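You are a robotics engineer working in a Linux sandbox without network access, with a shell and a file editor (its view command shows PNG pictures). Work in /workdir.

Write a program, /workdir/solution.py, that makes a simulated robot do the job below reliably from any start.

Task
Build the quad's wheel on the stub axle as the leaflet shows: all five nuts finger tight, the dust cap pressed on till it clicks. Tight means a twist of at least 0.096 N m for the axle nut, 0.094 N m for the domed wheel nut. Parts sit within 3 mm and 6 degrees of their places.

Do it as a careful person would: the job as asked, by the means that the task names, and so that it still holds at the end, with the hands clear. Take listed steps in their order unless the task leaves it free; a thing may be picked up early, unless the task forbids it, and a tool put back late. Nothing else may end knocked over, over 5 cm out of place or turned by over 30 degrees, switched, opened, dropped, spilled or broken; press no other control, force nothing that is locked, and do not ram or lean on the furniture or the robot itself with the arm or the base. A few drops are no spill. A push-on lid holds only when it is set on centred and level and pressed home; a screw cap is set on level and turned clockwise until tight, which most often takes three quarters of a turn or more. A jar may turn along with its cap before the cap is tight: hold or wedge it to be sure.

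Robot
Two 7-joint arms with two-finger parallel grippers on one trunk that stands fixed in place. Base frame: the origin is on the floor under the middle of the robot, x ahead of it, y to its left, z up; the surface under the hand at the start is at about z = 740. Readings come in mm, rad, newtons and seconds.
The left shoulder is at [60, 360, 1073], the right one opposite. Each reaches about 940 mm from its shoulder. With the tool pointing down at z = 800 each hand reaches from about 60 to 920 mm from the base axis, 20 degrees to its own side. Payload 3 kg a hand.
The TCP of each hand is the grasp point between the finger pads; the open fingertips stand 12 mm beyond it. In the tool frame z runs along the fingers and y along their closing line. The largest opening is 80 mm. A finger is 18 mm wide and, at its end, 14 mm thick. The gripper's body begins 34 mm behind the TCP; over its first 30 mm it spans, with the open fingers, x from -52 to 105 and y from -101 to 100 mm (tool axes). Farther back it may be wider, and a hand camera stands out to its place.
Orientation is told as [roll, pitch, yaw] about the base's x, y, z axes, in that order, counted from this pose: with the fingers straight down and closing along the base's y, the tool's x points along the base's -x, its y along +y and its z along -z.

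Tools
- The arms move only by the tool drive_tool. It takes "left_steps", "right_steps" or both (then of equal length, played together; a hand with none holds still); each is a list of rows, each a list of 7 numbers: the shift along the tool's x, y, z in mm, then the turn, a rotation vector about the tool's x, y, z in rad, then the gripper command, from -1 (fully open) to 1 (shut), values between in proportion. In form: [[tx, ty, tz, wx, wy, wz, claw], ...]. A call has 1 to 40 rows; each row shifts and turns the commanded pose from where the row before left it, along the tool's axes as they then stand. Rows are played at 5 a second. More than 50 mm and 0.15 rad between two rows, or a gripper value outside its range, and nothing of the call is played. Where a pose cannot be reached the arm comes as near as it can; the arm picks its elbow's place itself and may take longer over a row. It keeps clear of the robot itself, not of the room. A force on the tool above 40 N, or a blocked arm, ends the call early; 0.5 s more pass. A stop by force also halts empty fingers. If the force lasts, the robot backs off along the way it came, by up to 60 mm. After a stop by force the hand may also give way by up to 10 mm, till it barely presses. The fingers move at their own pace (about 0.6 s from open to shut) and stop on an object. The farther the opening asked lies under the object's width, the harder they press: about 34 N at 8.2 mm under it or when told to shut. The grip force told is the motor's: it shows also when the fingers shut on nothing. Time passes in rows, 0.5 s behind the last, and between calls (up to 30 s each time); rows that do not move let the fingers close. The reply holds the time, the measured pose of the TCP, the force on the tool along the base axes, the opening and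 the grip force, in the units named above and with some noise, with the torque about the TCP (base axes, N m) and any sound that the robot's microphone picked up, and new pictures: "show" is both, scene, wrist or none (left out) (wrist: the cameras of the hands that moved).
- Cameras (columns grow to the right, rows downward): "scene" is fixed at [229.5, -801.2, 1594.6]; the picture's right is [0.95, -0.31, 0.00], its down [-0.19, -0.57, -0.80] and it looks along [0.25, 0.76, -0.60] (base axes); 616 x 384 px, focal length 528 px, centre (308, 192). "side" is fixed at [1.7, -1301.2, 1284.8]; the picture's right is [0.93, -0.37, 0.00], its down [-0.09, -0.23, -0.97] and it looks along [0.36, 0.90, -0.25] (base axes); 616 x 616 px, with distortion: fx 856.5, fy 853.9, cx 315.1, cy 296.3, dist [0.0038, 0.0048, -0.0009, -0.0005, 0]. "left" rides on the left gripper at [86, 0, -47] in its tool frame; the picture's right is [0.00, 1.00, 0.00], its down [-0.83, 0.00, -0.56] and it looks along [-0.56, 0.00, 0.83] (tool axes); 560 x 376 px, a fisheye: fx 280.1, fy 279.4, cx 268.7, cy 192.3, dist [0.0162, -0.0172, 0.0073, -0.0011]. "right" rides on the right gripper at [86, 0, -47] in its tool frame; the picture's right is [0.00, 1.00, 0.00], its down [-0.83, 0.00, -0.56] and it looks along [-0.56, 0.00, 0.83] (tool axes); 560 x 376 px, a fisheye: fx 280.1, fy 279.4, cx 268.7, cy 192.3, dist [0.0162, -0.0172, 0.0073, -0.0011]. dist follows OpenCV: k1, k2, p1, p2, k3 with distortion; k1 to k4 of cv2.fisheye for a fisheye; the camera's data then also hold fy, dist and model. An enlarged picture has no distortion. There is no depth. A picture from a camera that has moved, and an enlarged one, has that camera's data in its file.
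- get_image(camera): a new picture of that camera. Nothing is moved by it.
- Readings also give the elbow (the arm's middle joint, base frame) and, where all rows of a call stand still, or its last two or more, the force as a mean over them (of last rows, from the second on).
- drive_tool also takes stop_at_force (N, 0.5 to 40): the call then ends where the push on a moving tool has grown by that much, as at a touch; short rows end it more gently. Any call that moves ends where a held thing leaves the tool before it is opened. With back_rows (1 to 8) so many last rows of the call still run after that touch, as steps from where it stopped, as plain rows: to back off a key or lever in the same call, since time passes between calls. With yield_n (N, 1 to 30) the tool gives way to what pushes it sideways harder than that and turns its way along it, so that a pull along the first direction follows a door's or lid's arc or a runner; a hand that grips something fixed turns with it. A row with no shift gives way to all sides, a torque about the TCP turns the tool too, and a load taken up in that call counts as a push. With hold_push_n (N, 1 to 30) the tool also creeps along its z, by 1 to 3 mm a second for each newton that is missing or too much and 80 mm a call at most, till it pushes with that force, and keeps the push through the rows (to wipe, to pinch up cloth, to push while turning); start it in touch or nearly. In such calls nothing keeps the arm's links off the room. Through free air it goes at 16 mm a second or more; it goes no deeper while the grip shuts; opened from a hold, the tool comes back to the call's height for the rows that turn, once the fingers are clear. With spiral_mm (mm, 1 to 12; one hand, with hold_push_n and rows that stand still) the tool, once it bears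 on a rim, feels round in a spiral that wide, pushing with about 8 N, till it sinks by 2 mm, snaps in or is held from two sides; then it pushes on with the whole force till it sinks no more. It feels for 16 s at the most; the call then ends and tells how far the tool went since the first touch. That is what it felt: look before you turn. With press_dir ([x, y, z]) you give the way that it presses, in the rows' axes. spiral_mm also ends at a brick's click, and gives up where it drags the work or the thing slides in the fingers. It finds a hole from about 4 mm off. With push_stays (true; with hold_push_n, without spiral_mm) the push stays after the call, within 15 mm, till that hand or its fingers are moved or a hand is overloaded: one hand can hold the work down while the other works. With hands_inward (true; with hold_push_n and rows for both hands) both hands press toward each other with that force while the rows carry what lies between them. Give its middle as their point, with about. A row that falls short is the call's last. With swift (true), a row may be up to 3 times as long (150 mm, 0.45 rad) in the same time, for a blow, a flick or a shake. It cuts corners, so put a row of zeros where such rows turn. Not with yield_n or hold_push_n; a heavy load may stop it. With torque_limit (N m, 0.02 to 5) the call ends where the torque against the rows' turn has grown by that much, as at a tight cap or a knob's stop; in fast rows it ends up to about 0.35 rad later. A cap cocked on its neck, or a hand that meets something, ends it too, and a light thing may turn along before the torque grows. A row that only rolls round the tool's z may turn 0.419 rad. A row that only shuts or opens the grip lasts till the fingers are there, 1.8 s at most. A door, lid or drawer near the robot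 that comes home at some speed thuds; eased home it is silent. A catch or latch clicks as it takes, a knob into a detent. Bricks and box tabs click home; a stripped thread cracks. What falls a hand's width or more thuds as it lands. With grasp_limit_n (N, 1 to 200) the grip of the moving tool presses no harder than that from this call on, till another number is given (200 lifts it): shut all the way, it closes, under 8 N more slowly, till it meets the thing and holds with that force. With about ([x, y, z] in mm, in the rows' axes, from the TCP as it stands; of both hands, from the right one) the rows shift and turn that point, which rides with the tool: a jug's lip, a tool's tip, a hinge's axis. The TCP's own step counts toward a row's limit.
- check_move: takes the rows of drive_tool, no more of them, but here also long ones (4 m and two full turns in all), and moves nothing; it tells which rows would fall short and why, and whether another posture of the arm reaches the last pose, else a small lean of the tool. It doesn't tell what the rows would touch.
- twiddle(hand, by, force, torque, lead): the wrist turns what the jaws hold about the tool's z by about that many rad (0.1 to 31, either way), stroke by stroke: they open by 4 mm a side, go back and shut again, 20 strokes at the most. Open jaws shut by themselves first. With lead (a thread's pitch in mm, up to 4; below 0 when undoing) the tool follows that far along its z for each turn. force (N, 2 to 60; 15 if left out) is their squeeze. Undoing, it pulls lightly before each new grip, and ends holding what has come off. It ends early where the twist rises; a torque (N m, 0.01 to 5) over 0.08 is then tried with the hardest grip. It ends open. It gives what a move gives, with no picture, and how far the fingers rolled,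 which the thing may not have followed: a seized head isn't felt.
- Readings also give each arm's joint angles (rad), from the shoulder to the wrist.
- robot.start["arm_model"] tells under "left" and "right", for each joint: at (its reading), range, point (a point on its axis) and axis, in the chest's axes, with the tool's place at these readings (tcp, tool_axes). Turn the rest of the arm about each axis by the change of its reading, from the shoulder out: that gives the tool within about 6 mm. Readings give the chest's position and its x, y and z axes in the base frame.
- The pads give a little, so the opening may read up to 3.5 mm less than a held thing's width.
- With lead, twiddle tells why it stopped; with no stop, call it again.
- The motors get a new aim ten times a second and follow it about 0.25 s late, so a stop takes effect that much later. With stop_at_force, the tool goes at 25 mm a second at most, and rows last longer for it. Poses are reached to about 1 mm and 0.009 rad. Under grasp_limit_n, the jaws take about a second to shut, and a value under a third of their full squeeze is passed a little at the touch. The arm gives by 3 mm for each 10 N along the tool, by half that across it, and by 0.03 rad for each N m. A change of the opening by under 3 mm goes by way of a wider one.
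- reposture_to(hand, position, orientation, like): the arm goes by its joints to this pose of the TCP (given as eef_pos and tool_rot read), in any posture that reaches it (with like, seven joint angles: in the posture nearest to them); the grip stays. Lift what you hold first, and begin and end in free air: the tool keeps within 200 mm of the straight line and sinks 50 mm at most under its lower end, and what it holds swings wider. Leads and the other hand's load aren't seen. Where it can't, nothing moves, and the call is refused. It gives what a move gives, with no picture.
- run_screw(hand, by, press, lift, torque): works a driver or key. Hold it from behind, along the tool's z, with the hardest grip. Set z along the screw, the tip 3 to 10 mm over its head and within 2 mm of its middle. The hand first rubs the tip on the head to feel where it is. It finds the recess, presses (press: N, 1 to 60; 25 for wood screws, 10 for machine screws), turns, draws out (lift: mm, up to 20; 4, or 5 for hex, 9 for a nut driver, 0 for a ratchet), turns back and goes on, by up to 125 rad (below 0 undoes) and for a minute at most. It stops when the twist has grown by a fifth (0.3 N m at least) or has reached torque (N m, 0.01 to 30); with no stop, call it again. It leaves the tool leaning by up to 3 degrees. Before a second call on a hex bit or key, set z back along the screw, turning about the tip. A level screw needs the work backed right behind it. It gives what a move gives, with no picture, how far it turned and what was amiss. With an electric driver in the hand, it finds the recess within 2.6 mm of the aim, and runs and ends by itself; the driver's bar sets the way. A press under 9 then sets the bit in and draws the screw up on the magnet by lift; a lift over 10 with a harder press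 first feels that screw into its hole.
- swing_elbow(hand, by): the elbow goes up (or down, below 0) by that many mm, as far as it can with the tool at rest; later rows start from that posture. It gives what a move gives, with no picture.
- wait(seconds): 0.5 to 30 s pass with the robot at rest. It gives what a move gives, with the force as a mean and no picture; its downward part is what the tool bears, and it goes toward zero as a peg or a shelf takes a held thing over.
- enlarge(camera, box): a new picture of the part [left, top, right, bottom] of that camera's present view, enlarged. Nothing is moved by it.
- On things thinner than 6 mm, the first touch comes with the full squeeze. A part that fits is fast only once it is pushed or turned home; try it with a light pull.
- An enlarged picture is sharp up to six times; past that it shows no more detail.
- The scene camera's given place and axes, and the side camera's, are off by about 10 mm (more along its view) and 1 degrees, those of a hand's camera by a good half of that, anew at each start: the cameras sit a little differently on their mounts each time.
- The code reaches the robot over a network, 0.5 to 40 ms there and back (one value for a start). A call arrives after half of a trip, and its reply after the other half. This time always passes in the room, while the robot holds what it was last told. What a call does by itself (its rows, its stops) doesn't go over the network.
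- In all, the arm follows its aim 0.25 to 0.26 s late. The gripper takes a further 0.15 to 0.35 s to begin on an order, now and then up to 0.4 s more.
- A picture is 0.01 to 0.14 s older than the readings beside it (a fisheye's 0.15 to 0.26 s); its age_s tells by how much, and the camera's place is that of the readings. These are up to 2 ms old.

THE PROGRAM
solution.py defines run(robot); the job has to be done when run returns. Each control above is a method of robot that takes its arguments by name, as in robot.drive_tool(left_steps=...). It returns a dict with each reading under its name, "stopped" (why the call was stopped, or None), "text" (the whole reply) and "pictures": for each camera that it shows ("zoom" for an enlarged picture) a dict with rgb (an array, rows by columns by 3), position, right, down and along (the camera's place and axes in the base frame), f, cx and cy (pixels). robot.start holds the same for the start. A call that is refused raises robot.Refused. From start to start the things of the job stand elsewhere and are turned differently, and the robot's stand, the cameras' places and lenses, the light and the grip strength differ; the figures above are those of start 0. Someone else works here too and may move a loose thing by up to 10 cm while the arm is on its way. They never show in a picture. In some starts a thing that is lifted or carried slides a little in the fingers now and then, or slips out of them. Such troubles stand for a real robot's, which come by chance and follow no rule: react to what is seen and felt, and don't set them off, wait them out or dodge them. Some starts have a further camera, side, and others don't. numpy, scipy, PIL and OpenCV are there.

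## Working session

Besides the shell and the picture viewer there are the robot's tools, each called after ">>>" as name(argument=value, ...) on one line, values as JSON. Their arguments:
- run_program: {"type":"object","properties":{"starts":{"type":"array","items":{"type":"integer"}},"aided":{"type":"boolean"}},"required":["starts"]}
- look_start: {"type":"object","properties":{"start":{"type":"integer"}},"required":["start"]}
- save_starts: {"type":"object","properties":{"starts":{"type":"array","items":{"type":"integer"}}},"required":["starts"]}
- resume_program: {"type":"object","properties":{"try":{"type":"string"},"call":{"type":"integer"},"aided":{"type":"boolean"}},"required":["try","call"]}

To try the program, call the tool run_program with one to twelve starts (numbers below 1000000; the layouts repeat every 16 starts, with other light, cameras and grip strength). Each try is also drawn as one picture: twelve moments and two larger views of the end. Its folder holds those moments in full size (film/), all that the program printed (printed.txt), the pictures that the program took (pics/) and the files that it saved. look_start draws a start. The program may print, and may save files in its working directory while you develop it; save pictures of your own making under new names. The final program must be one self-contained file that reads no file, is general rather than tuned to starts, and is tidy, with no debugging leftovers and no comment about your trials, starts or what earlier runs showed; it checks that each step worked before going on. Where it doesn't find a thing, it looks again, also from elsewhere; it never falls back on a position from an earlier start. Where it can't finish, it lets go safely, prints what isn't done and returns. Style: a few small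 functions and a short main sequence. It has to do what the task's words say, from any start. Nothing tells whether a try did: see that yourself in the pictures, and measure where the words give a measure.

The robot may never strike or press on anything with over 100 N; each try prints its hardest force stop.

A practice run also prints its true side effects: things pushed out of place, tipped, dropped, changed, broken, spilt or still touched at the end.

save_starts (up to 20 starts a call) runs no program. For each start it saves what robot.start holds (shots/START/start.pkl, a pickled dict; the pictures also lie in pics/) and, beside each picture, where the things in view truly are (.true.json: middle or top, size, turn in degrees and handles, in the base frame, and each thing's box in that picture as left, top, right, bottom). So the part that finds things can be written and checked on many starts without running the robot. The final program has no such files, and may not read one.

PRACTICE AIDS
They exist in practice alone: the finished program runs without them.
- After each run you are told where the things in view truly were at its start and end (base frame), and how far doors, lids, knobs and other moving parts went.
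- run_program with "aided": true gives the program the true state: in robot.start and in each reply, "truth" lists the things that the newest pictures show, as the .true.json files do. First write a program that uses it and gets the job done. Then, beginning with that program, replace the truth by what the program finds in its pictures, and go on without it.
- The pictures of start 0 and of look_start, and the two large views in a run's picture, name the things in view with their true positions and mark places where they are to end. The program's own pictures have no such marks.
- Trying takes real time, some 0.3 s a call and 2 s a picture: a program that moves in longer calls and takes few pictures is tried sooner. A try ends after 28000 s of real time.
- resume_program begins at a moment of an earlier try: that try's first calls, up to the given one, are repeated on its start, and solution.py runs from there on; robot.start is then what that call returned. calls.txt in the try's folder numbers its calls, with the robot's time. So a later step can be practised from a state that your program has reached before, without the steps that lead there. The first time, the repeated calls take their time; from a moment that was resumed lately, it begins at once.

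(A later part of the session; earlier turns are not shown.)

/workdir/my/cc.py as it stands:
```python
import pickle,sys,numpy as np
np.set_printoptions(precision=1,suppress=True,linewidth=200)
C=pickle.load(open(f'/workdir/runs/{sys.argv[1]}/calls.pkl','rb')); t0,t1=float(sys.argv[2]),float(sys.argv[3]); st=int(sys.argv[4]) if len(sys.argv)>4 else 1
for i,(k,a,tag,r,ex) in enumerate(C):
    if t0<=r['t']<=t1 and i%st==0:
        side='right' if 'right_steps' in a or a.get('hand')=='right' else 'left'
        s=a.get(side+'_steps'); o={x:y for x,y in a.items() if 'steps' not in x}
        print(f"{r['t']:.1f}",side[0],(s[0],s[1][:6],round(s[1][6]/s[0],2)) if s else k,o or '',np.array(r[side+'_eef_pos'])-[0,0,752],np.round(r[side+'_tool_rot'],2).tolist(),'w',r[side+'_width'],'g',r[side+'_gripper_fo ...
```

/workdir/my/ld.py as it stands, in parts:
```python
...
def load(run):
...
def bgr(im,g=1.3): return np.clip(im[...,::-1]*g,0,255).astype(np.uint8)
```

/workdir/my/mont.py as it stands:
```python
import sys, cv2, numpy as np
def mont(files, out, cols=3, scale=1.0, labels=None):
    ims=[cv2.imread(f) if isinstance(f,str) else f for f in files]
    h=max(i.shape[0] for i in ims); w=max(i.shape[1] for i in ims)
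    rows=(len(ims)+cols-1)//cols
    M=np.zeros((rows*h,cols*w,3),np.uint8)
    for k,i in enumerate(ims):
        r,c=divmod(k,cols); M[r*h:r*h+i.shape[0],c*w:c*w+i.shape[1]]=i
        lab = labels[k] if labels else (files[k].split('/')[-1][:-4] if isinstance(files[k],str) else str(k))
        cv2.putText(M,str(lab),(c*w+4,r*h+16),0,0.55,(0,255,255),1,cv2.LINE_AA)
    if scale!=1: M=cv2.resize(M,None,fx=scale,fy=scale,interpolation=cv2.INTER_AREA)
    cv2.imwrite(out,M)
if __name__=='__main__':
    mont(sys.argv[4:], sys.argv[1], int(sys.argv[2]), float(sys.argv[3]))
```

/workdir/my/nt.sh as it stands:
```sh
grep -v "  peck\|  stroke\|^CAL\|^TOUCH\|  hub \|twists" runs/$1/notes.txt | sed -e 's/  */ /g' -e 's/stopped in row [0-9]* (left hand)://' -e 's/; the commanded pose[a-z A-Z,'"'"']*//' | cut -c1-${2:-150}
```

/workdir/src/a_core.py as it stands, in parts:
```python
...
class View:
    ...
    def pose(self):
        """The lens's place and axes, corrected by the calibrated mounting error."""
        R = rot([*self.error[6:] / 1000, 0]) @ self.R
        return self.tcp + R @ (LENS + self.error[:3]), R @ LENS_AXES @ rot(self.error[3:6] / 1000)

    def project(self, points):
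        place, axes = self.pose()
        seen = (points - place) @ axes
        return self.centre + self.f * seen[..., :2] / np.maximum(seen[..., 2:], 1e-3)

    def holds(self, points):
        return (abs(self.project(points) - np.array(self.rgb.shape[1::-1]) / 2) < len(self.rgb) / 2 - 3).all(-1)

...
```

```bash
cd /workdir; python3 my/cc.py 025_start3 1070 1270 | grep -v "0.03\], " | cut -c1-250 | head -70; python3 my/cc.py 025_start3 455 475 | cut -c1-220
```

```text
1070.8 l (18, [-0.92, 2.32, 4.2, -0.0, -0.0, -2.21], 1.0)  [722.5 201.8 118.9] [-0.0, -0.0, 1.6] w 12.3 g 25.1 F [-0.1, 0.0, 0.1] T -0.01 
1072.1 l (3, [3.04, 1.51, 13.59, -0.0, 0.01, 0.0], 1.0)  [721.3 200.1 105.1] [0.0, 0.0, 1.61] w 12.3 g 25.1 F [0.1, -0.6, -0.1] T 0.01 
1075.9 l (15, [0.64, 0.11, 14.8, 0.0, -0.0, 0.0], 1.0) {'stop_at_force': 3.5} [721.5 199.1  91.5] [0.0, 0.0, 1.61] w 12.3 g 24.9 F [-0.8, -0.2, 0.8] T -0.01 stopped in row 15 (left hand): the force on the tool changed by as much as was asked; the com
1080.1 l (13, [0.0, 0.0, 0.0, 0.0, 0.0, 5.24], 1.0) {'hold_push_n': 3, 'torque_limit': 0.1} [721.3 199.1  90.4] [0.0, 0.0, 2.66] w 12.3 g 25.0 F [-2.1, -1.0, 4.1] T -0.03 
1081.6 l (6, [0.01, -0.0, -4.0, -0.0, -0.0, 0.0], 1.0) {'stop_at_force': 3} [721.3 199.5  90.4] [-0.0, -0.0, 2.66] w 12.3 g 25.0 F [0.5, -0.3, -1.0] T 0.03 stopped in row 5 (left hand): the force on the tool changed by as much as was asked; the comma
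1082.9 l (2, [0.0, 0.0, 0.0, 0.0, 0.0, 0.0], 0.51)  [721.3 199.5  90.3] [-0.0, -0.0, 2.66] w 19.2 g 0.1 F [0.6, -0.6, -0.6] T -0.01 
1086.0 l (13, [0.0, 0.0, 0.0, 0.0, 0.0, -5.24], 0.51)  [721.7 198.9  90.3] [-0.0, -0.01, 1.62] w 19.2 g 0.1 F [0.1, 0.5, -1.0] T -0.02 
1087.0 l (2, [0.1, 0.39, 0.84, -0.0, 0.01, 0.01], 0.51)  [721.  199.1  89.7] [-0.0, 0.0, 1.6] w 19.2 g 0.0 F [0.4, -0.4, -0.3] T 0.0 
1088.3 l (2, [0.0, 0.0, 0.0, 0.0, 0.0, 0.0], 0.75)  [721.2 198.6  89.7] [0.0, 0.0, 1.6] w 12.7 g 10.1 F [0.4, -0.5, 1.0] T 0.01 
1091.5 l (13, [0.0, 0.0, 0.0, 0.0, 0.0, 5.23], 0.75) {'torque_limit': 0.07} [721.3 198.8  89.2] [0.0, 0.0, 2.65] w 12.7 g 9.8 F [1.6, 0.0, -0.3] T -0.01 
1092.8 l (2, [0.0, 0.0, 0.0, 0.0, 0.0, 0.0], 0.51)  [721.3 198.8  89.2] [0.0, -0.0, 2.66] w 19.7 g 0.0 F [-0.3, -0.5, -0.1] T -0.01 
1096.1 l (13, [0.0, 0.0, 0.0, 0.0, 0.0, -5.23], 0.51)  [720.7 199.2  88.3] [0.0, 0.01, 1.61] w 19.7 g 0.0 F [0.3, -0.2, -0.2] T 0.0 
1097.8 l (2, [0.0, 0.0, 0.0, 0.0, 0.0, 0.0], 0.75)  [721.1 199.2  88.4] [0.0, 0.01, 1.61] w 12.7 g 9.7 F [0.1, -0.4, -0.4] T 0.02 
1100.9 l (13, [0.0, 0.0, 0.0, 0.0, 0.0, 5.23], 0.75) {'torque_limit': 0.07} [721.2 198.5  87.9] [0.0, -0.01, 2.65] w 12.7 g 10.1 F [-2.0, -1.9, 0.5] T -0.01 
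1102.2 l (2, [0.0, 0.0, 0.0, 0.0, 0.0, 0.0], 0.51)  [721.9 198.7  88.5] [0.0, 0.0, 2.66] w 19.9 g 0.1 F [1.3, 0.6, -0.8] T 0.0 
1105.3 l (13, [0.0, 0.0, 0.0, 0.0, 0.0, -5.24], 0.51)  [721.  199.   89.3] [-0.0, 0.0, 1.62] w 19.9 g 0.1 F [0.4, -0.7, -1.1] T 0.01 
1106.7 l (2, [0.0, 0.0, 0.0, 0.0, 0.0, 0.0], 0.75)  [721.3 199.2  88.9] [0.0, 0.0, 1.61] w 12.6 g 7.5 F [-1.1, -0.9, 0.1] T 0.0 
1109.8 l (13, [0.0, 0.0, 0.0, 0.0, 0.0, 5.23], 0.75) {'torque_limit': 0.07} [720.7 200.1  88.3] [0.0, 0.0, 2.66] w 12.6 g 8.7 F [-3.0, -2.7, -0.9] T 0.03 
1111.5 l (2, [0.0, 0.0, 0.0, 0.0, 0.0, 0.0], 0.51)  [721.2 200.6  88.9] [0.0, 0.0, 2.66] w 19.6 g 0.1 F [1.4, 0.2, -0.6] T 0.01 
1114.7 l (13, [0.0, 0.0, 0.0, 0.0, 0.0, -5.24], 0.51)  [721.7 198.1  88.5] [0.0, 0.0, 1.62] w 19.6 g 0.0 F [-0.7, 0.9, 0.5] T -0.06 
1115.6 l (2, [-0.42, 0.36, -0.13, -0.0, -0.0, 0.01], 0.51)  [721.3 199.1  88.7] [0.0, -0.01, 1.6] w 19.6 g 0.1 F [0.1, 0.1, -0.1] T 0.0 
1116.9 l (2, [0.0, 0.0, 0.0, 0.0, 0.0, 0.0], 0.75)  [721.2 199.   88.6] [0.0, -0.01, 1.6] w 12.6 g 8.5 F [-1.0, -0.8, 0.3] T -0.02 
1119.8 l (13, [0.0, 0.0, 0.0, 0.0, 0.0, 5.23], 0.75) {'torque_limit': 0.07} [720.7 198.2  88.9] [-0.0, 0.0, -2.17] w 12.6 g 8.5 F [1.3, -0.4, -0.2] T 0.0 stopped in row 10 (left hand): the torque grew by the amount asked; the commanded pose is now th
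1121.1 l (2, [0.0, 0.0, 0.0, 0.0, 0.0, 0.0], 0.51)  [720.8 198.1  89. ] [-0.0, 0.0, -2.17] w 19.7 g 0.1 F [-0.6, -0.3, -1.1] T 0.0 
1122.8 l (6, [0.0, 0.0, 0.0, 0.0, 0.0, -2.09], 0.51)  [720.6 197.8  89.5] [0.01, 0.0, -0.07] w 19.7 g 0.0 F [0.1, 0.5, 0.0] T -0.05 
1123.8 l (2, [-0.29, 0.61, 0.98, 0.01, -0.0, 0.01], 0.51)  [721.1 198.6  89.2] [-0.0, -0.0, -0.08] w 19.7 g 0.0 F [-0.2, 0.1, 0.4] T 0.0 
1124.7 l (2, [0.0, 0.08, 0.78, -0.0, 0.0, -0.0], 0.51)  [721.1 198.7  88.1] [0.0, 0.0, -0.08] w 19.7 g 0.1 F [0.7, 0.3, -0.9] T 0.01 
1126.0 l (2, [0.0, 0.0, 0.0, 0.0, 0.0, 0.0], 1.0)  [721.1 198.2  88.2] [0.0, 0.0, -0.08] w 12.1 g 24.8 F [-0.7, -1.6, -0.3] T 0.0 
1149.7 l (2, [0.0, 0.0, 0.0, 0.0, 0.0, 0.0], 0.51)  [721.1 199.1  88.3] [-0.0, 0.0, -0.8] w 19.2 g 0.1 F [0.5, -0.3, -0.1] T -0.02 
1151.4 l (6, [0.0, 0.0, 0.0, 0.0, 0.0, -2.41], 0.51)  [721.2 199.1  88.1] [0.0, 0.0, 1.62] w 19.4 g 0.1 F [1.1, -1.3, 2.2] T 0.02 
1152.6 l (2, [0.0, 0.0, 0.0, 0.0, 0.0, 0.0], 0.75)  [721.4 199.3  88.1] [0.0, 0.0, 1.61] w 13.4 g 14.5 F [-0.4, -1.0, 2.7] T -0.04 
1153.9 l (13, [0.0, 0.0, 0.0, 0.0, 0.0, 5.24], 0.75) {'torque_limit': 0.07} [720.6 197.9  87.9] [-0.0, -0.0, 0.75] w 13.0 g 9.2 F [-0.1, -0.4, 0.9] T 0.07 stopped in row 3 (left hand): the torque grew by the amount asked; the commanded pose is now th
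1155.0 l (2, [0.0, 0.0, 0.0, 0.0, 0.0, 0.0], 0.51)  [720.6 197.8  87.9] [-0.0, -0.0, 0.75] w 19.5 g 0.1 F [-0.4, 0.8, 1.0] T -0.01 
1156.1 l (3, [0.0, 0.0, 0.0, 0.0, 0.0, 1.05], 0.51)  [720.4 196.9  87.9] [0.0, -0.0, -0.3] w 19.5 g 0.1 F [-0.1, -0.3, -0.6] T -0.02 
1157.1 l (2, [-0.09, 1.27, -0.06, 0.0, 0.0, -0.0], 0.51)  [721.1 198.3  87.8] [0.0, -0.0, -0.3] w 19.5 g 0.1 F [-0.7, -0.1, 0.2] T 0.0 
1158.2 l (2, [0.0, 0.0, 0.0, 0.0, 0.0, 0.0], 1.0)  [721.1 198.3  88. ] [-0.0, -0.0, -0.3] w 12.4 g 25.2 F [0.4, -1.2, 0.4] T 0.02 
1183.3 l (2, [0.0, 0.0, 0.0, 0.0, 0.0, 0.0], 0.51)  [720.7 198.8  88.3] [-0.0, -0.0, -1.01] w 19.3 g 0.0 F [-0.4, -0.3, 0.0] T -0.01 
1185.3 l (7, [0.0, 0.0, 0.0, 0.0, 0.0, -2.62], 0.51)  [721.2 198.9  88.3] [0.0, 0.0, 1.62] w 19.3 g 0.1 F [-0.2, -0.2, 0.2] T -0.03 
1186.6 l (2, [0.0, 0.0, 0.0, 0.0, 0.0, 0.0], 0.75)  [721.2 198.9  88. ] [0.0, 0.0, 1.61] w 14.2 g 14.0 F [1.4, -0.1, -0.3] T 0.03 
1189.1 l (13, [0.0, 0.0, 0.0, 0.0, 0.0, 5.23], 0.75) {'torque_limit': 0.07} [721.1 199.   87.9] [-0.0, -0.0, -0.86] w 13.9 g 13.3 F [-0.9, 1.1, -0.1] T 0.01 stopped in row 7 (left hand): the torque grew by the amount asked; the commanded pose is now 
1190.4 l (2, [0.0, 0.0, 0.0, 0.0, 0.0, 0.0], 0.51)  [721.1 198.8  87.9] [-0.0, -0.0, -0.86] w 19.9 g 0.0 F [1.2, -0.5, -0.1] T 0.0 
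1191.2 l (1, [0.0, 0.0, 0.0, 0.0, 0.0, 0.0], 0.51)  [721.1 198.9  87.9] [-0.0, -0.0, -0.86] w 19.9 g 0.2 F [0.2, -0.5, -0.7] T -0.01 
1192.3 l (2, [0.0, 0.0, 0.0, 0.0, 0.0, 0.0], 1.0)  [721.1 198.8  88. ] [0.0, -0.0, -0.86] w 13.6 g 24.5 F [0.1, -0.2, 0.6] T -0.03 
1216.0 l (2, [0.0, 0.0, 0.0, 0.0, 0.0, 0.0], 0.51)  [721.3 198.9  88.3] [0.0, -0.0, -1.58] w 19.2 g 0.1 F [0.9, -0.6, -0.3] T -0.03 
1218.2 l (8, [0.0, 0.0, 0.0, 0.0, 0.0, -3.19], 0.51)  [721.8 198.2  88.1] [0.0, 0.0, 1.62] w 19.2 g 0.2 F [0.3, -0.4, -0.4] T 0.01 
1219.5 l (2, [0.0, 0.0, 0.0, 0.0, 0.0, 0.0], 0.75)  [721.5 198.6  88.4] [0.0, 0.0, 1.62] w 12.8 g 8.0 F [-0.4, -0.2, -0.2] T -0.03 
1223.0 l (13, [0.0, 0.0, 0.0, 0.0, 0.0, 5.24], 0.75) {'torque_limit': 0.07} [721.5 198.5  88.1] [0.0, 0.0, 2.65] w 12.8 g 8.0 F [0.1, -2.2, 0.5] T 0.0 
1224.2 l (2, [0.0, 0.0, 0.0, 0.0, 0.0, 0.0], 0.51)  [721.7 199.2  88.2] [0.0, 0.0, 2.66] w 19.8 g 0.1 F [1.0, 0.1, -0.1] T 0.03 
1227.3 l (13, [0.0, 0.0, 0.0, 0.0, 0.0, -5.24], 0.51)  [721.1 198.3  87.8] [-0.0, 0.01, 1.62] w 19.8 g 0.0 F [-0.3, 1.1, 2.9] T 0.03 
1228.2 l (2, [-0.27, -0.02, -0.59, -0.01, -0.01, 0.0], 0.51)  [721.5 199.4  88. ] [0.0, -0.0, 1.61] w 19.6 g 0.0 F [0.0, 0.1, 0.9] T -0.01 
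1229.5 l (2, [0.0, 0.0, 0.0, 0.0, 0.0, 0.0], 0.75)  [721.4 199.5  88.1] [0.0, -0.0, 1.61] w 12.7 g 8.8 F [0.1, -0.7, 0.3] T 0.0 
1232.0 l (13, [0.0, 0.0, 0.0, 0.0, 0.0, 5.23], 0.75) {'torque_limit': 0.07} [721.7 198.5  88.1] [0.0, 0.0, -1.73] w 12.8 g 8.9 F [-2.3, -2.0, 1.8] T 0.01 stopped in row 10 (left hand): the torque grew by the amount asked; the commanded pose is now th
1233.3 l (2, [0.0, 0.0, 0.0, 0.0, 0.0, 0.0], 0.51)  [721.6 198.2  88.2] [0.0, 0.01, -1.74] w 19.4 g 0.0 F [0.2, 0.6, 0.6] T -0.03 
1234.5 l (3, [0.0, 0.0, 0.0, 0.0, 0.0, -1.06], 0.51)  [721.5 198.2  88.1] [0.0, 0.0, -0.68] w 19.4 g 0.0 F [0.6, 1.3, 0.2] T -0.01 
1235.4 l (2, [0.41, 0.11, 0.07, -0.0, -0.0, 0.01], 0.51)  [721.4 198.4  88.1] [0.0, -0.0, -0.69] w 19.4 g 0.0 F [-0.5, 0.5, -0.4] T 0.0 
1236.8 l (2, [0.0, 0.0, 0.0, 0.0, 0.0, 0.0], 1.0)  [721.1 198.1  88.2] [0.0, -0.0, -0.69] w 12.3 g 25.1 F [-1.1, -1.7, -0.1] T 0.07 
1260.4 l (2, [0.0, 0.0, 0.0, 0.0, 0.0, 0.0], 0.51)  [721.2 198.9  88.2] [0.0, -0.0, -1.41] w 19.4 g 0.0 F [-0.4, -0.2, 0.3] T 0.0 
1262.5 l (8, [0.0, 0.0, 0.0, 0.0, 0.0, -3.02], 0.51)  [720.7 197.9  88.6] [-0.0, 0.0, 1.62] w 19.4 g 0.1 F [0.1, 0.1, -0.6] T 0.0 
1263.5 l (2, [-0.52, -0.3, -0.06, -0.0, 0.0, 0.01], 0.51)  [720.4 198.   88.7] [-0.0, 0.0, 1.6] w 19.4 g 0.1 F [0.2, -0.1, -0.4] T -0.01 
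1264.4 l (2, [-0.46, -0.48, 0.0, -0.0, -0.0, -0.01], 0.51)  [721.8 198.9  88.8] [0.0, -0.0, 1.61] w 19.4 g 0.1 F [0.2, 0.0, 0.2] T -0.05 
1265.7 l (2, [0.0, 0.0, 0.0, 0.0, 0.0, 0.0], 0.75)  [721.6 198.9  88.7] [0.0, -0.0, 1.61] w 13.8 g 14.5 F [-0.8, 0.5, 0.2] T -0.01 
1266.8 l (13, [0.0, 0.0, 0.0, 0.0, 0.0, 5.23], 0.75) {'torque_limit': 0.07} [723.4 198.6  88.6] [0.0, 0.0, 1.04] w 12.6 g 10.7 F [0.9, -0.1, -0.2] T 0.05 stopped in row 3 (left hand): the torque grew by the amount asked; the commanded pose is now the
1268.1 l (2, [0.0, 0.0, 0.0, 0.0, 0.0, 0.0], 0.51)  [723.2 198.8  88.3] [0.0, 0.0, 1.04] w 19.3 g 0.1 F [0.2, 0.0, 0.2] T -0.01 
1269.3 l (3, [0.0, 0.0, 0.0, 0.0, 0.0, 1.05], 0.51)  [722.5 197.1  88.8] [0.0, 0.0, -0.02] w 19.9 g 0.8 F [0.1, -2.4, 0.2] T 0.0 
455.1 r (16, [-370.68, 448.35, 176.13, 0.0, 0.0, -0.93], 0.38)  [575.4 150.2 164.7] [-0.0, 0.0, 0.77] w 25.4 g 0.0 F [0.1, 0.4, -0.5] T -0.04 
457.2 r (8, [-1.58, -1.32, 102.7, -0.0, -0.0, 0.01], 0.38)  [579.1 150.6  58.5] [0.0, -0.0, 0.76] w 25.4 g 0.0 F [0.8, -0.3, -0.2] T 0.0 
458.5 r (3, [1.17, 1.02, 24.5, 0.0, 0.0, -0.09], 0.37)  [577.3 149.3  34.4] [0.0, 0.0, 0.84] w 25.4 g 0.1 F [-0.1, -0.5, 0.5] T 0.01 
459.2 r (1, [-0.56, 0.32, 3.4, 0.0, 0.0, 0.0], 0.38) {'stop_at_force': 5} [577.4 150.4  31.1] [0.0, 0.0, 0.84] w 25.4 g 0.2 F [0.8, 0.0, 0.0] T 0.02 
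460.5 r (4, [-0.12, -0.01, 14.1, 0.0, 0.0, -0.0], 0.38) {'stop_at_force': 5} [577.3 150.3  16.6] [0.0, 0.0, 0.84] w 25.4 g 0.0 F [0.2, 0.0, 0.7] T 0.01 
461.5 r (2, [-0.24, -0.02, 0.39, 0.0, 0.0, -0.0], 0.38)  [577.3 150.3  16.8] [0.0, 0.0, 0.84] w 25.4 g 0.1 F [-0.1, -1.2, -0.8] T 0.0 
462.4 r (2, [-0.24, -0.02, 0.52, 0.0, 0.0, -0.0], 0.38)  [577.1 150.3  15.9] [0.0, 0.0, 0.85] w 25.4 g 0.0 F [-0.1, 0.0, 0.1] T -0.02 
463.3 r (2, [-0.33, -0.12, -0.07, 0.0, 0.0, 0.01], 0.38)  [577.  150.3  15.9] [0.0, 0.0, 0.84] w 25.4 g 0.1 F [0.5, -0.4, -0.2] T 0.04 
464.3 r (2, [-0.37, -0.16, -0.07, 0.0, 0.0, -0.0], 0.38)  [578.3 151.   16. ] [0.0, 0.0, 0.84] w 25.4 g 0.1 F [0.0, -0.1, -0.4] T 0.0 
465.2 r (2, [0.53, 0.16, 0.0, 0.0, 0.0, -0.0], 0.38)  [577.5 151.4  15.9] [0.0, 0.0, 0.85] w 25.4 g 0.0 F [0.5, 0.2, -0.1] T 0.02 
466.1 r (2, [0.38, -0.39, -0.07, 0.0, 0.0, 0.01], 0.38)  [577.1 150.1  15.6] [0.0, 0.0, 0.84] w 25.4 g 0.0 F [0.0, 0.0, -0.5] T 0.02 
467.1 r (2, [-0.43, -0.03, -0.26, 0.0, 0.0, -0.0], 0.38)  [577.6 151.2  16.6] [0.0, 0.0, 0.84] w 25.4 g 0.1 F [0.2, -0.4, -0.1] T -0.02 
468.0 r (2, [0.32, -0.26, 0.39, 0.0, 0.0, -0.0], 0.38)  [576.8 150.   16.3] [0.0, 0.0, 0.85] w 25.4 g 0.1 F [0.0, 0.4, -0.5] T 0.01 
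469.3 r (2, [0.0, 0.0, 0.0, 0.0, 0.0, 0.0], 1.0)  [576.9 150.   16.4] [0.0, 0.0, 0.85] w 12.5 g 24.9 F [0.7, -0.3, -0.4] T 0.0 
470.2 r (2, [0.0, 0.0, -10.0, 0.0, 0.0, -0.0], 1.0)  [577.1 150.9  26.3] [0.0, 0.0, 0.85] w 12.5 g 25.3 F [-0.1, 0.2, 0.2] T 0.01 
471.6 r (4, [0.0, 0.0, -95.0, 0.0, 0.0, 0.0], 1.0)  [578.1 149.3 120.8] [0.0, 0.0, 0.85] w 0.1 g 17.6 F [0.5, 0.3, 0.2] T -0.01 
472.3 l (1, [0.0, 0.0, 0.0, -0.0, 0.0, -0.0], -0.11)  [360.1 420.1 338. ] [0.0, -0.0, 0.0] w 43.9 g 0.0 F [0.4, 0.3, 0.4] T 0.02 stopped in row 1 (right hand): the held thing left the tool; the commanded pose is now the 
473.0 l (1, [-0.1, 0.3, 0.0, 0.0, -0.0, -0.0], -0.11)  [360.1 420.1 338. ] [0.0, -0.0, 0.0] w 43.9 g 0.1 F [0.5, -0.4, 0.6] T 0.01 
474.2 r (3, [0.0, 0.0, -42.2, 0.0, 0.0, -0.0], 1.0)  [577.9 149.3 162.1] [0.0, 0.0, 0.85] w 0.1 g 17.0 F [0.4, -0.6, -0.6] T 0.0 
474.9 r (1, [0.0, 0.0, -0.9, 0.0, 0.0, 0.0], 1.0)  [577.8 149.6 163.2] [0.0, 0.0, 0.85] w 0.1 g 17.7 F [-0.2, 0.8, -0.2] T 0.03 
```

```bash
cd /workdir; cat > my/gs.py <<'E'
import pickle,glob,numpy as np
for f in sorted(glob.glob('runs/02[2-5]*/calls.pkl')):
    C=pickle.load(open(f,'rb'))
    g=[r['left_gripper_force'] for k,a,t,r,e in C if r['left_width']>8 and r['left_gripper_force']>15]
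    free=[r['left_wrist_torque'][2] for k,a,t,r,e in C if r['left_gripper_force']<1 and r['left_eef_pos'][2]>870]
    print(f,len(C),round(C[-1][3]['t']),np.percentile(g,[50,90]) if g else None,np.mean(free).round(3),np.std(free).round(3))
E
python3 my/gs.py; cat my/iz2.py; cat my/ld.py; cat my/ov.py; cat my/rs.py
```

```text
runs/022_start13/calls.pkl 24 73 None -0.0 0.02
runs/022_start2/calls.pkl 388 733 [24.  24.3] -0.004 0.052
runs/022_start3/calls.pkl 24 74 None -0.007 0.018
runs/022_start8/calls.pkl 228 471 [27.1 27.5] 0.001 0.023
runs/023_start13/calls.pkl 19 51 None 0.005 0.017
runs/023_start2/calls.pkl 19 50 None -0.007 0.014
runs/023_start3/calls.pkl 19 52 None -0.0 0.016
runs/023_start8/calls.pkl 17 45 None 0.002 0.015
runs/024_start1/calls.pkl 108 213 [29.75 29.94] -0.043 0.268
runs/024_start12/calls.pkl 96 186 None -0.008 0.02
runs/024_start6/calls.pkl 83 166 [26.   26.28] 0.002 0.021
runs/024_start9/calls.pkl 111 208 [40.9  41.51] 0.0 0.02
runs/025_start1/calls.pkl 1773 2428 [30.  30.4] 0.001 0.022
runs/025_start12/calls.pkl 1390 1958 [39.  39.4] -0.002 0.021
runs/025_start3/calls.pkl 2120 2995 [25.  25.4] 0.002 0.02
runs/025_start8/calls.pkl 294 596 [27.  27.2] -0.001 0.023
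from ld import *
import re
def axle_of(run):
    L=[l for l in open(f'/workdir/runs/{run}/notes.txt') if l.startswith('CAL left')][-1]
    return np.array([float(x) for x in re.findall(r'-?\d+\.?\d*',L.split('[')[1].split(']')[0])][8:11])
for run in sys.argv[1:]:
    V=[v for v in load(run) if v.tag.startswith('wheel')]; ax=axle_of(run)
    for a,b in zip(V[::2],V[1::2]):
        a.axle=b.axle=ax
        out=[]
        for k,z in ((COLLAR,20),(BEARING,28),(TUBE,38),(HUB,28),(BEARING,58),(AXLE_NUT,68.5),(LOWER_RIM,43),(TYRE,36),(UPPER_RIM,65),(CAP,69)):
            p,s=best_fit([a,b],k,ax+z*UP,free=(0,1,2,3)); out.append(f"{k.name[-6:]} {s:.2f}/{p[2]-ax[2]-z:+.1f}")
        print(run[:3],a.tag,'|',' '.join(out))
import sys,pickle,cv2,numpy as np,importlib.util,glob
sys.path.insert(0,'/workdir/my')
from mont import mont
np.set_printoptions(precision=2,suppress=True,linewidth=170)
class S: pass
ns={'__name__':'ld'}
for f in sorted(glob.glob('/workdir/src/*.py')): exec(compile(open(f).read(),f,'exec'),ns)
globals().update({k:v for k,v in ns.items() if not k.startswith('__')})
def load(run):
    out=[]
    for e in pickle.load(open(glob.glob(f'/workdir/runs/{run}/log.pkl')[0],'rb')):
        h=S(); h.tcp=e['tcp']; h.width=e['width']; h.error=e['error']; h.table_shade=None; p=dict(e['pic']); p['rgb']=cv2.imdecode(p['jpg'],1)
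        v=View(p,h); v.tag=e['tag']; v.place=e['place']; v.truth=e['truth']; v.t=e['t']; v.side=e['side']; out.append(v)
    for side,tag in (('left','cal'),('right','calR')):
        c=[v for v in out if v.side==side][1 if side=='left' else 0:][:6]
        if c:
            sh=table_shade(c)
            for v in out:
                if v.side==side: v.table_shade=sh
    return out
def bgr(im,g=1.3): return np.clip(im[...,::-1]*g,0,255).astype(np.uint8)
from ld import *
def overlay(v,kind,pose,reach=0.3,size=420,half=None):
    im=bgr(v.rgb).copy(); E=showing(v,np.vstack(kind.edges),pose); P,T,_=placed(E,pose)
    span=max(1.5,round(reach*v.f/np.linalg.norm(pose[:3]-v.pose()[0])))
    px,n,ok=nearby_edges(v,P,T,span); q=v.project(P)
    c=v.project(pose[:3]+kind.height/2*UP); h=int((half or kind.radius+10)*v.f/np.linalg.norm(pose[:3]-v.pose()[0])); s=size/(2*h)
    M=np.array([[s,0,size/2-s*c[0]],[0,s,size/2-s*c[1]]]); im=cv2.warpAffine(im,M,(size,size),flags=cv2.INTER_CUBIC)
    for p,o in zip(q,ok): cv2.circle(im,tuple(np.round((p-c)*s+size/2).astype(int).tolist()),1,(0,255,0) if o else (0,0,255),-1)
    return im

class _Start(dict):
    pass
ARM={"left":{"point":[[60,360,0]]},"right":{"point":[[60,-360,0]]}}
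def setup(robot):
    robot=_Spy(robot); robot.start=dict(robot.start); robot.start.setdefault("arm_model",ARM); robot.start.setdefault("chest position",[0,0,1073.1])
    left,right=Hand(robot,"left"),Hand(robot,"right")
    left.error=np.array([-2.76,-1.94,3.88,-5.08,-8.3,4.84,0.8,2.54]); left.claw=1.0
    b=Bench(left,right,np.array([637.7,244.84,739.84,1.57]))
    return robot,b
```

```bash
cd /workdir/my; cat mont.py; cat > a1.py <<'E'
from ld import *
V=load('025_start12'); W=[v for v in V if v.tag.startswith('wheel') and v.t>1480]
print([(v.tag,v.t) for v in W])
ims=[cv2.resize(bgr(v.rgb),(400,400)) for v in W[:12]]
cv2.imwrite('m1.png',np.vstack([np.hstack(ims[i:i+4]) for i in (0,4,8)]))
V=load('025_start3')
for t in V[-1].truth or []: print(t['name'],t['centre'],t['foot_top_z'],t['yaw'],t['tilt'])
p=np.array([561,165,747.]); ims=[]
for v in V:
    if v.t>475 and v.tag=='tile' and v.holds(p[None])[0]:
        c=v.project(p); h=int(35*v.f/np.linalg.norm(p-v.pose()[0])); s=200/(2*h)
        ims.append(cv2.warpAffine(bgr(v.rgb),np.array([[s,0,100-s*c[0]],[0,s,100-s*c[1]]]),(200,200),flags=cv2.INTER_CUBIC))
print(len(ims)); ims=ims[:16]; ims+=[ims[0]*0]*(16-len(ims))
cv2.imwrite('m2.png',np.vstack([np.hstack(ims[i:i+8]) for i in (0,8)]))
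E
python3 a1.py
```

```text
import sys, cv2, numpy as np
def mont(files, out, cols=3, scale=1.0, labels=None):
    ims=[cv2.imread(f) if isinstance(f,str) else f for f in files]
    h=max(i.shape[0] for i in ims); w=max(i.shape[1] for i in ims)
    rows=(len(ims)+cols-1)//cols
    M=np.zeros((rows*h,cols*w,3),np.uint8)
    for k,i in enumerate(ims):
        r,c=divmod(k,cols); M[r*h:r*h+i.shape[0],c*w:c*w+i.shape[1]]=i
        lab = labels[k] if labels else (files[k].split('/')[-1][:-4] if isinstance(files[k],str) else str(k))
        cv2.putText(M,str(lab),(c*w+4,r*h+16),0,0.55,(0,255,255),1,cv2.LINE_AA)
    if scale!=1: M=cv2.resize(M,None,fx=scale,fy=scale,interpolation=cv2.INTER_AREA)
    cv2.imwrite(out,M)
if __name__=='__main__':
    mont(sys.argv[4:], sys.argv[1], int(sys.argv[2]), float(sys.argv[3]))
[('wheel domed nut', 1492.6), ('wheel domed nut', 1494.4), ('wheel domed nut', 1823.5), ('wheel domed nut', 1825.3), ('wheel domed nut', 1829.8), ('wheel domed nut', 1831.6), ('wheel dust cap', 1880.5), ('wheel dust cap', 1882.3), ('wheel dust cap', 1886.7), ('wheel dust cap', 1888.5), ('wheel dust cap', 1930.9), ('wheel dust cap', 1932.7), ('wheel dust cap', 1937.1), ('wheel dust cap', 1938.8), ('wheel dust cap', 1951.8), ('wheel dust cap', 1953.7)]
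brass collar [688.0, 195.0, 764.0] [760.0, 768.0] 120.0 0
distance tube [688.0, 195.0, 788.0] [778.0, 798.0] 153.0 0
wheel bearing [688.0, 195.0, 773.0] [768.0, 778.0] 168.0 0
wheel bearing [688.0, 195.0, 803.0] [798.0, 808.0] -133.0 0
wheel hub [687.0, 194.0, 794.0] [768.0, 821.0] -133.0 0
red rim half [687.0, 193.0, 794.0] [783.0, 805.0] -135.0 180
red rim half [687.0, 194.0, 817.0] [805.0, 828.0] -46.0 0
knobbly tyre [687.0, 195.0, 805.0] [776.0, 834.0] 135.0 0
axle nut [688.0, 195.0, 814.0] [809.0, 819.0] 22.0 0
domed wheel nut [720.0, 195.0, 822.0] [808.0, 836.0] -116.0 0
domed wheel nut [654.0, 193.0, 822.0] [808.0, 836.0] 4.0 0
domed wheel nut [561.0, 165.0, 746.0] [737.0, 756.0] -148.0 90
domed wheel nut [686.0, 227.0, 822.0] [808.0, 836.0] -5.0 0
black dust cap [573.0, 60.0, 753.0] [740.0, 766.0] 82.0 0
wheel leaflet [1020.0, 194.0, 873.0] [740.0, 1005.0] -92.0 0
motor bearing [508.0, -382.0, 745.0] [740.0, 750.0] -90.0 0
20
```

View /workdir/my/m1.png

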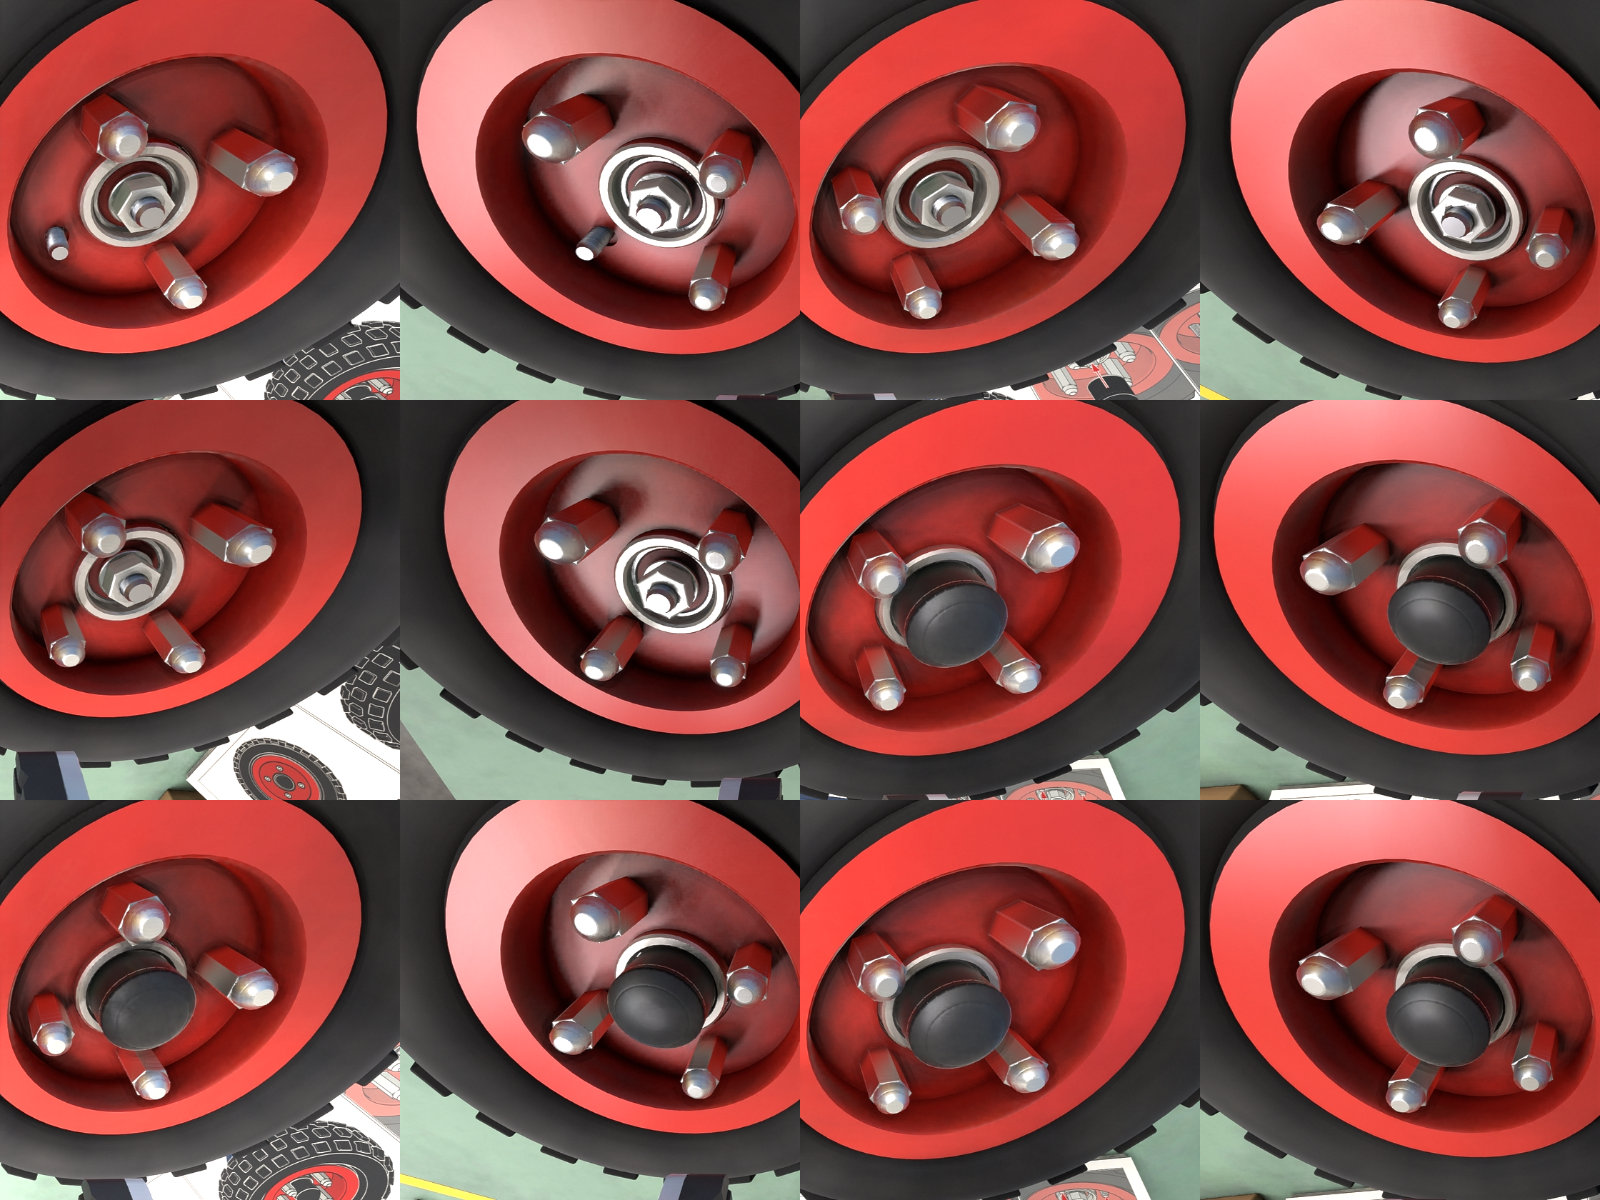

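View /workdir/my/m2.png

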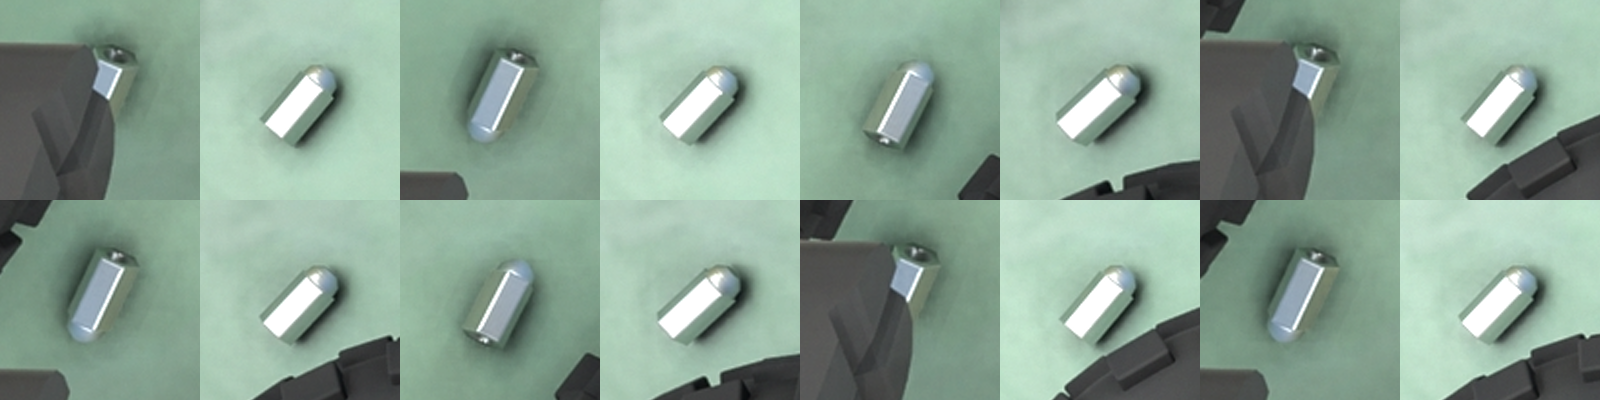

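```bash
cd /workdir; python3 my/cc.py 022_start8 124 134 | cut -c1-230; echo; python3 my/cc.py 024_start1 135 149 | cut -c1-230; echo; python3 my/cc.py 025_start1 454 459 | cut -c1-230; sh my/nt.sh 022_start8 150 | head -8;  sh my/nt.sh 025_start1 150 | awk '$1>430 && $1<520'
```

```text
124.9 l (4, [-0.23, -0.05, 13.81, 0.01, -0.0, 0.0], 0.15) {'stop_at_force': 5} [632.1 -51.6   2.8] [0.0, 0.0, 0.09] w 33.5 g 0.1 F [0.7, 0.6, -0.5] T 0.02 
125.8 l (2, [-0.02, 0.34, 0.41, 0.0, 0.0, -0.0], 0.15)  [632.  -51.5   2.8] [0.0, 0.0, 0.09] w 33.5 g 0.0 F [0.3, 0.8, -0.7] T 0.0 
126.7 l (2, [-0.1, 0.25, 0.41, 0.0, 0.0, -0.0], 0.15)  [632.2 -51.4   1.6] [0.0, 0.0, 0.09] w 33.5 g 0.0 F [-0.3, 0.2, 1.6] T 0.01 
127.6 l (2, [0.07, 0.19, -0.55, 0.0, 0.0, -0.0], 0.15)  [631.4 -50.6   1.8] [0.0, 0.0, 0.09] w 33.5 g 0.0 F [1.2, -0.7, -0.9] T 0.0 
128.5 l (2, [-0.51, -0.5, -0.39, 0.0, 0.0, -0.0], 0.15)  [632.8 -51.    2.8] [0.0, 0.0, 0.09] w 33.5 g 0.1 F [1.1, -0.1, 0.6] T -0.02 
129.4 l (2, [0.58, -0.09, 0.41, 0.0, 0.0, -0.0], 0.15)  [632.  -51.5   2.7] [0.0, 0.0, 0.09] w 33.5 g 0.1 F [-0.3, -0.1, 0.2] T 0.03 
130.7 l (2, [0.0, 0.0, 0.0, 0.0, 0.0, 0.0], 1.0)  [632.  -51.5   1.8] [0.0, 0.0, 0.09] w 20.0 g 26.8 F [-0.8, -0.2, -0.6] T -0.04 
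131.6 l (2, [0.0, 0.0, -10.0, 0.0, 0.0, 0.0], 1.0)  [631.9 -51.3  11.7] [0.0, 0.0, 0.09] w 20.0 g 26.9 F [-0.4, 0.3, 0.6] T 0.04 
133.1 l (4, [0.0, 0.0, -95.0, 0.0, 0.0, -0.0], 1.0)  [632.2 -50.4 106.5] [0.0, 0.0, 0.09] w 2.2 g 0.1 F [-0.1, 0.0, -0.1] T 0.0 heard: thud

135.8 l (2, [-0.22, -0.15, 0.32, -0.0, -0.01, -0.0], 0.15)  [384.9 250.6   2.1] [-0.0, 0.0, -0.61] w 34.2 g 0.1 F [-1.1, 0.8, 0.3] T 0.0 
136.7 l (2, [-0.26, -0.2, 0.39, -0.0, -0.01, -0.0], 0.15)  [385.  250.5   0.8] [-0.0, -0.0, -0.61] w 34.2 g 0.1 F [0.3, 0.1, -0.2] T -0.02 
137.6 l (2, [-0.17, -0.18, -0.45, -0.0, 0.0, -0.0], 0.15)  [384.9 250.4   2. ] [-0.0, -0.0, -0.61] w 34.2 g 0.0 F [0.9, -0.1, 0.5] T -0.03 
138.5 l (2, [-0.18, -0.09, 0.33, -0.0, 0.0, -0.0], 0.15)  [384.9 250.1   2. ] [0.01, 0.0, -0.61] w 34.2 g 0.1 F [-0.2, 0.5, 0.5] T 0.04 
139.4 l (2, [-0.07, 0.06, 0.33, 0.01, -0.0, -0.0], 0.15)  [385.  250.3   1. ] [-0.0, 0.0, -0.61] w 34.2 g 0.0 F [-0.2, -0.7, -0.1] T 0.03 
140.4 l (2, [-0.09, -0.08, -0.33, -0.0, -0.01, -0.0], 0.15)  [385.2 250.4   1.3] [-0.0, -0.0, -0.61] w 34.2 g 0.0 F [0.5, 0.0, -0.4] T 0.0 
141.7 l (2, [0.0, 0.0, 0.0, 0.0, 0.0, 0.0], 1.0)  [385.2 250.4   1.3] [-0.0, -0.0, -0.61] w 20.3 g 30.0 F [0.8, 0.2, -0.3] T 0.01 
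142.6 l (2, [-0.05, -0.02, -10.0, 0.0, -0.0, -0.0], 1.0)  [385.1 250.2  11.5] [-0.0, -0.0, -0.61] w 20.3 g 29.5 F [-0.1, -0.3, -0.8] T 0.01 
143.9 l (4, [-0.38, -0.38, -95.0, -0.0, 0.0, 0.0], 1.0)  [384.5 249.5 108.2] [-0.0, -0.0, -0.61] w 20.1 g 29.7 F [0.4, 0.9, 0.4] T -0.03 
144.6 l (1, [0.0, 0.0, 0.0, -0.0, 0.0, 0.0], 1.0)  [384.8 249.4 108. ] [-0.0, -0.0, -0.61] w 19.9 g 29.8 F [-0.6, -0.3, 0.3] T 0.0 
146.4 l (6, [-130.78, 79.32, 1.8, -0.0, 0.0, -0.09], 1.0)  [540.  245.5 105.9] [0.0, 0.0, -0.52] w 19.9 g 0.0 F [-0.3, 0.6, 0.4] T 0.04 
147.5 l (3, [1.81, -1.35, -0.4, 0.0, -0.0, -0.0], 1.0)  [536.  245.4 105.8] [0.0, -0.0, -0.52] w 0.1 g 22.5 F [-0.2, 0.2, 0.0] T 0.0 stopped in row 3 (left hand): the held thing left the tool; the commanded pose is now the measure
148.9 l (4, [-0.17, 0.11, -57.2, -0.0, -0.0, -0.0], 1.0)  [536.  246.9 162.4] [0.0, -0.0, -0.52] w 0.1 g 22.5 F [-0.2, -0.2, -0.6] T 0.01 

454.4 l (2, [0.2, -0.16, -0.52, 0.0, 0.0, 0.0], -0.35)  [610.8 -85.5  36.7] [0.0, 0.0, -1.54] w 53.4 g 0.1 F [0.6, 0.5, -0.1] T -0.01 
455.7 l (2, [0.0, 0.0, 0.0, 0.0, 0.0, 0.0], 1.0)  [610.8 -85.4  36.6] [0.0, 0.0, -1.55] w 40.6 g 30.0 F [-0.4, -0.3, 0.1] T -0.04 
456.6 l (2, [0.0, 0.0, -10.0, 0.0, 0.0, 0.0], 1.0)  [610.  -84.4  46.9] [0.0, -0.0, -1.55] w 40.6 g 30.0 F [0.4, 0.1, -1.7] T -0.03 
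458.5 l (4, [-0.19, 0.0, -95.0, 0.0, -0.0, 0.0], 1.0)  [611.1 -84.3 141. ] [0.0, -0.0, -1.55] w 0.1 g 22.7 F [0.1, 0.0, -0.3] T 0.0 stopped in row 4 (left hand): the held thing left the tool; the commanded pose is now the measured
90 survey: missing []
120 hover brass collar left [632.09 -51.17] [ 0.41 -0.02 0. 0. ] 0.96 gap 13.1 lean 0.0 [('s collar', [632.0, -51.0], 0.0, -155.0, 0)]
133 TROUBLE the brass collar slipped out of the fingers heard: thud
171 survey: missing []
204 hover brass collar left [608.05 25.68] [ 0.3 -0.25 0. 0. ] 0.97 gap 7.9 lean 0.0 [('s collar', [608.0, 26.0], 0.0, -177.0, 180)]
225 held brass collar [-0.18 0.13 0. ] 0.0 0.87 w 20.5 [('s collar', [738.0, 245.0], 87.0, -156.0, 180)]
230 sink [-0.26 -0.38 -0.5 ] [-0.9 0.5 0.2]
236 inspect brass collar [ 0.03 -0.06 0.83] 0.52 [('s collar', [738.0, 245.0], 20.0, -157.0, 180)]
446 hover wheel hub left [610.74 -85.19] [-0.04 0.75] 0.8 gap 15.4 lean 0.0 []
458 TROUBLE the wheel hub slipped out of the fingers  the held thing left the tool[611.1 -84.3 893. ]
494 survey: missing []
```

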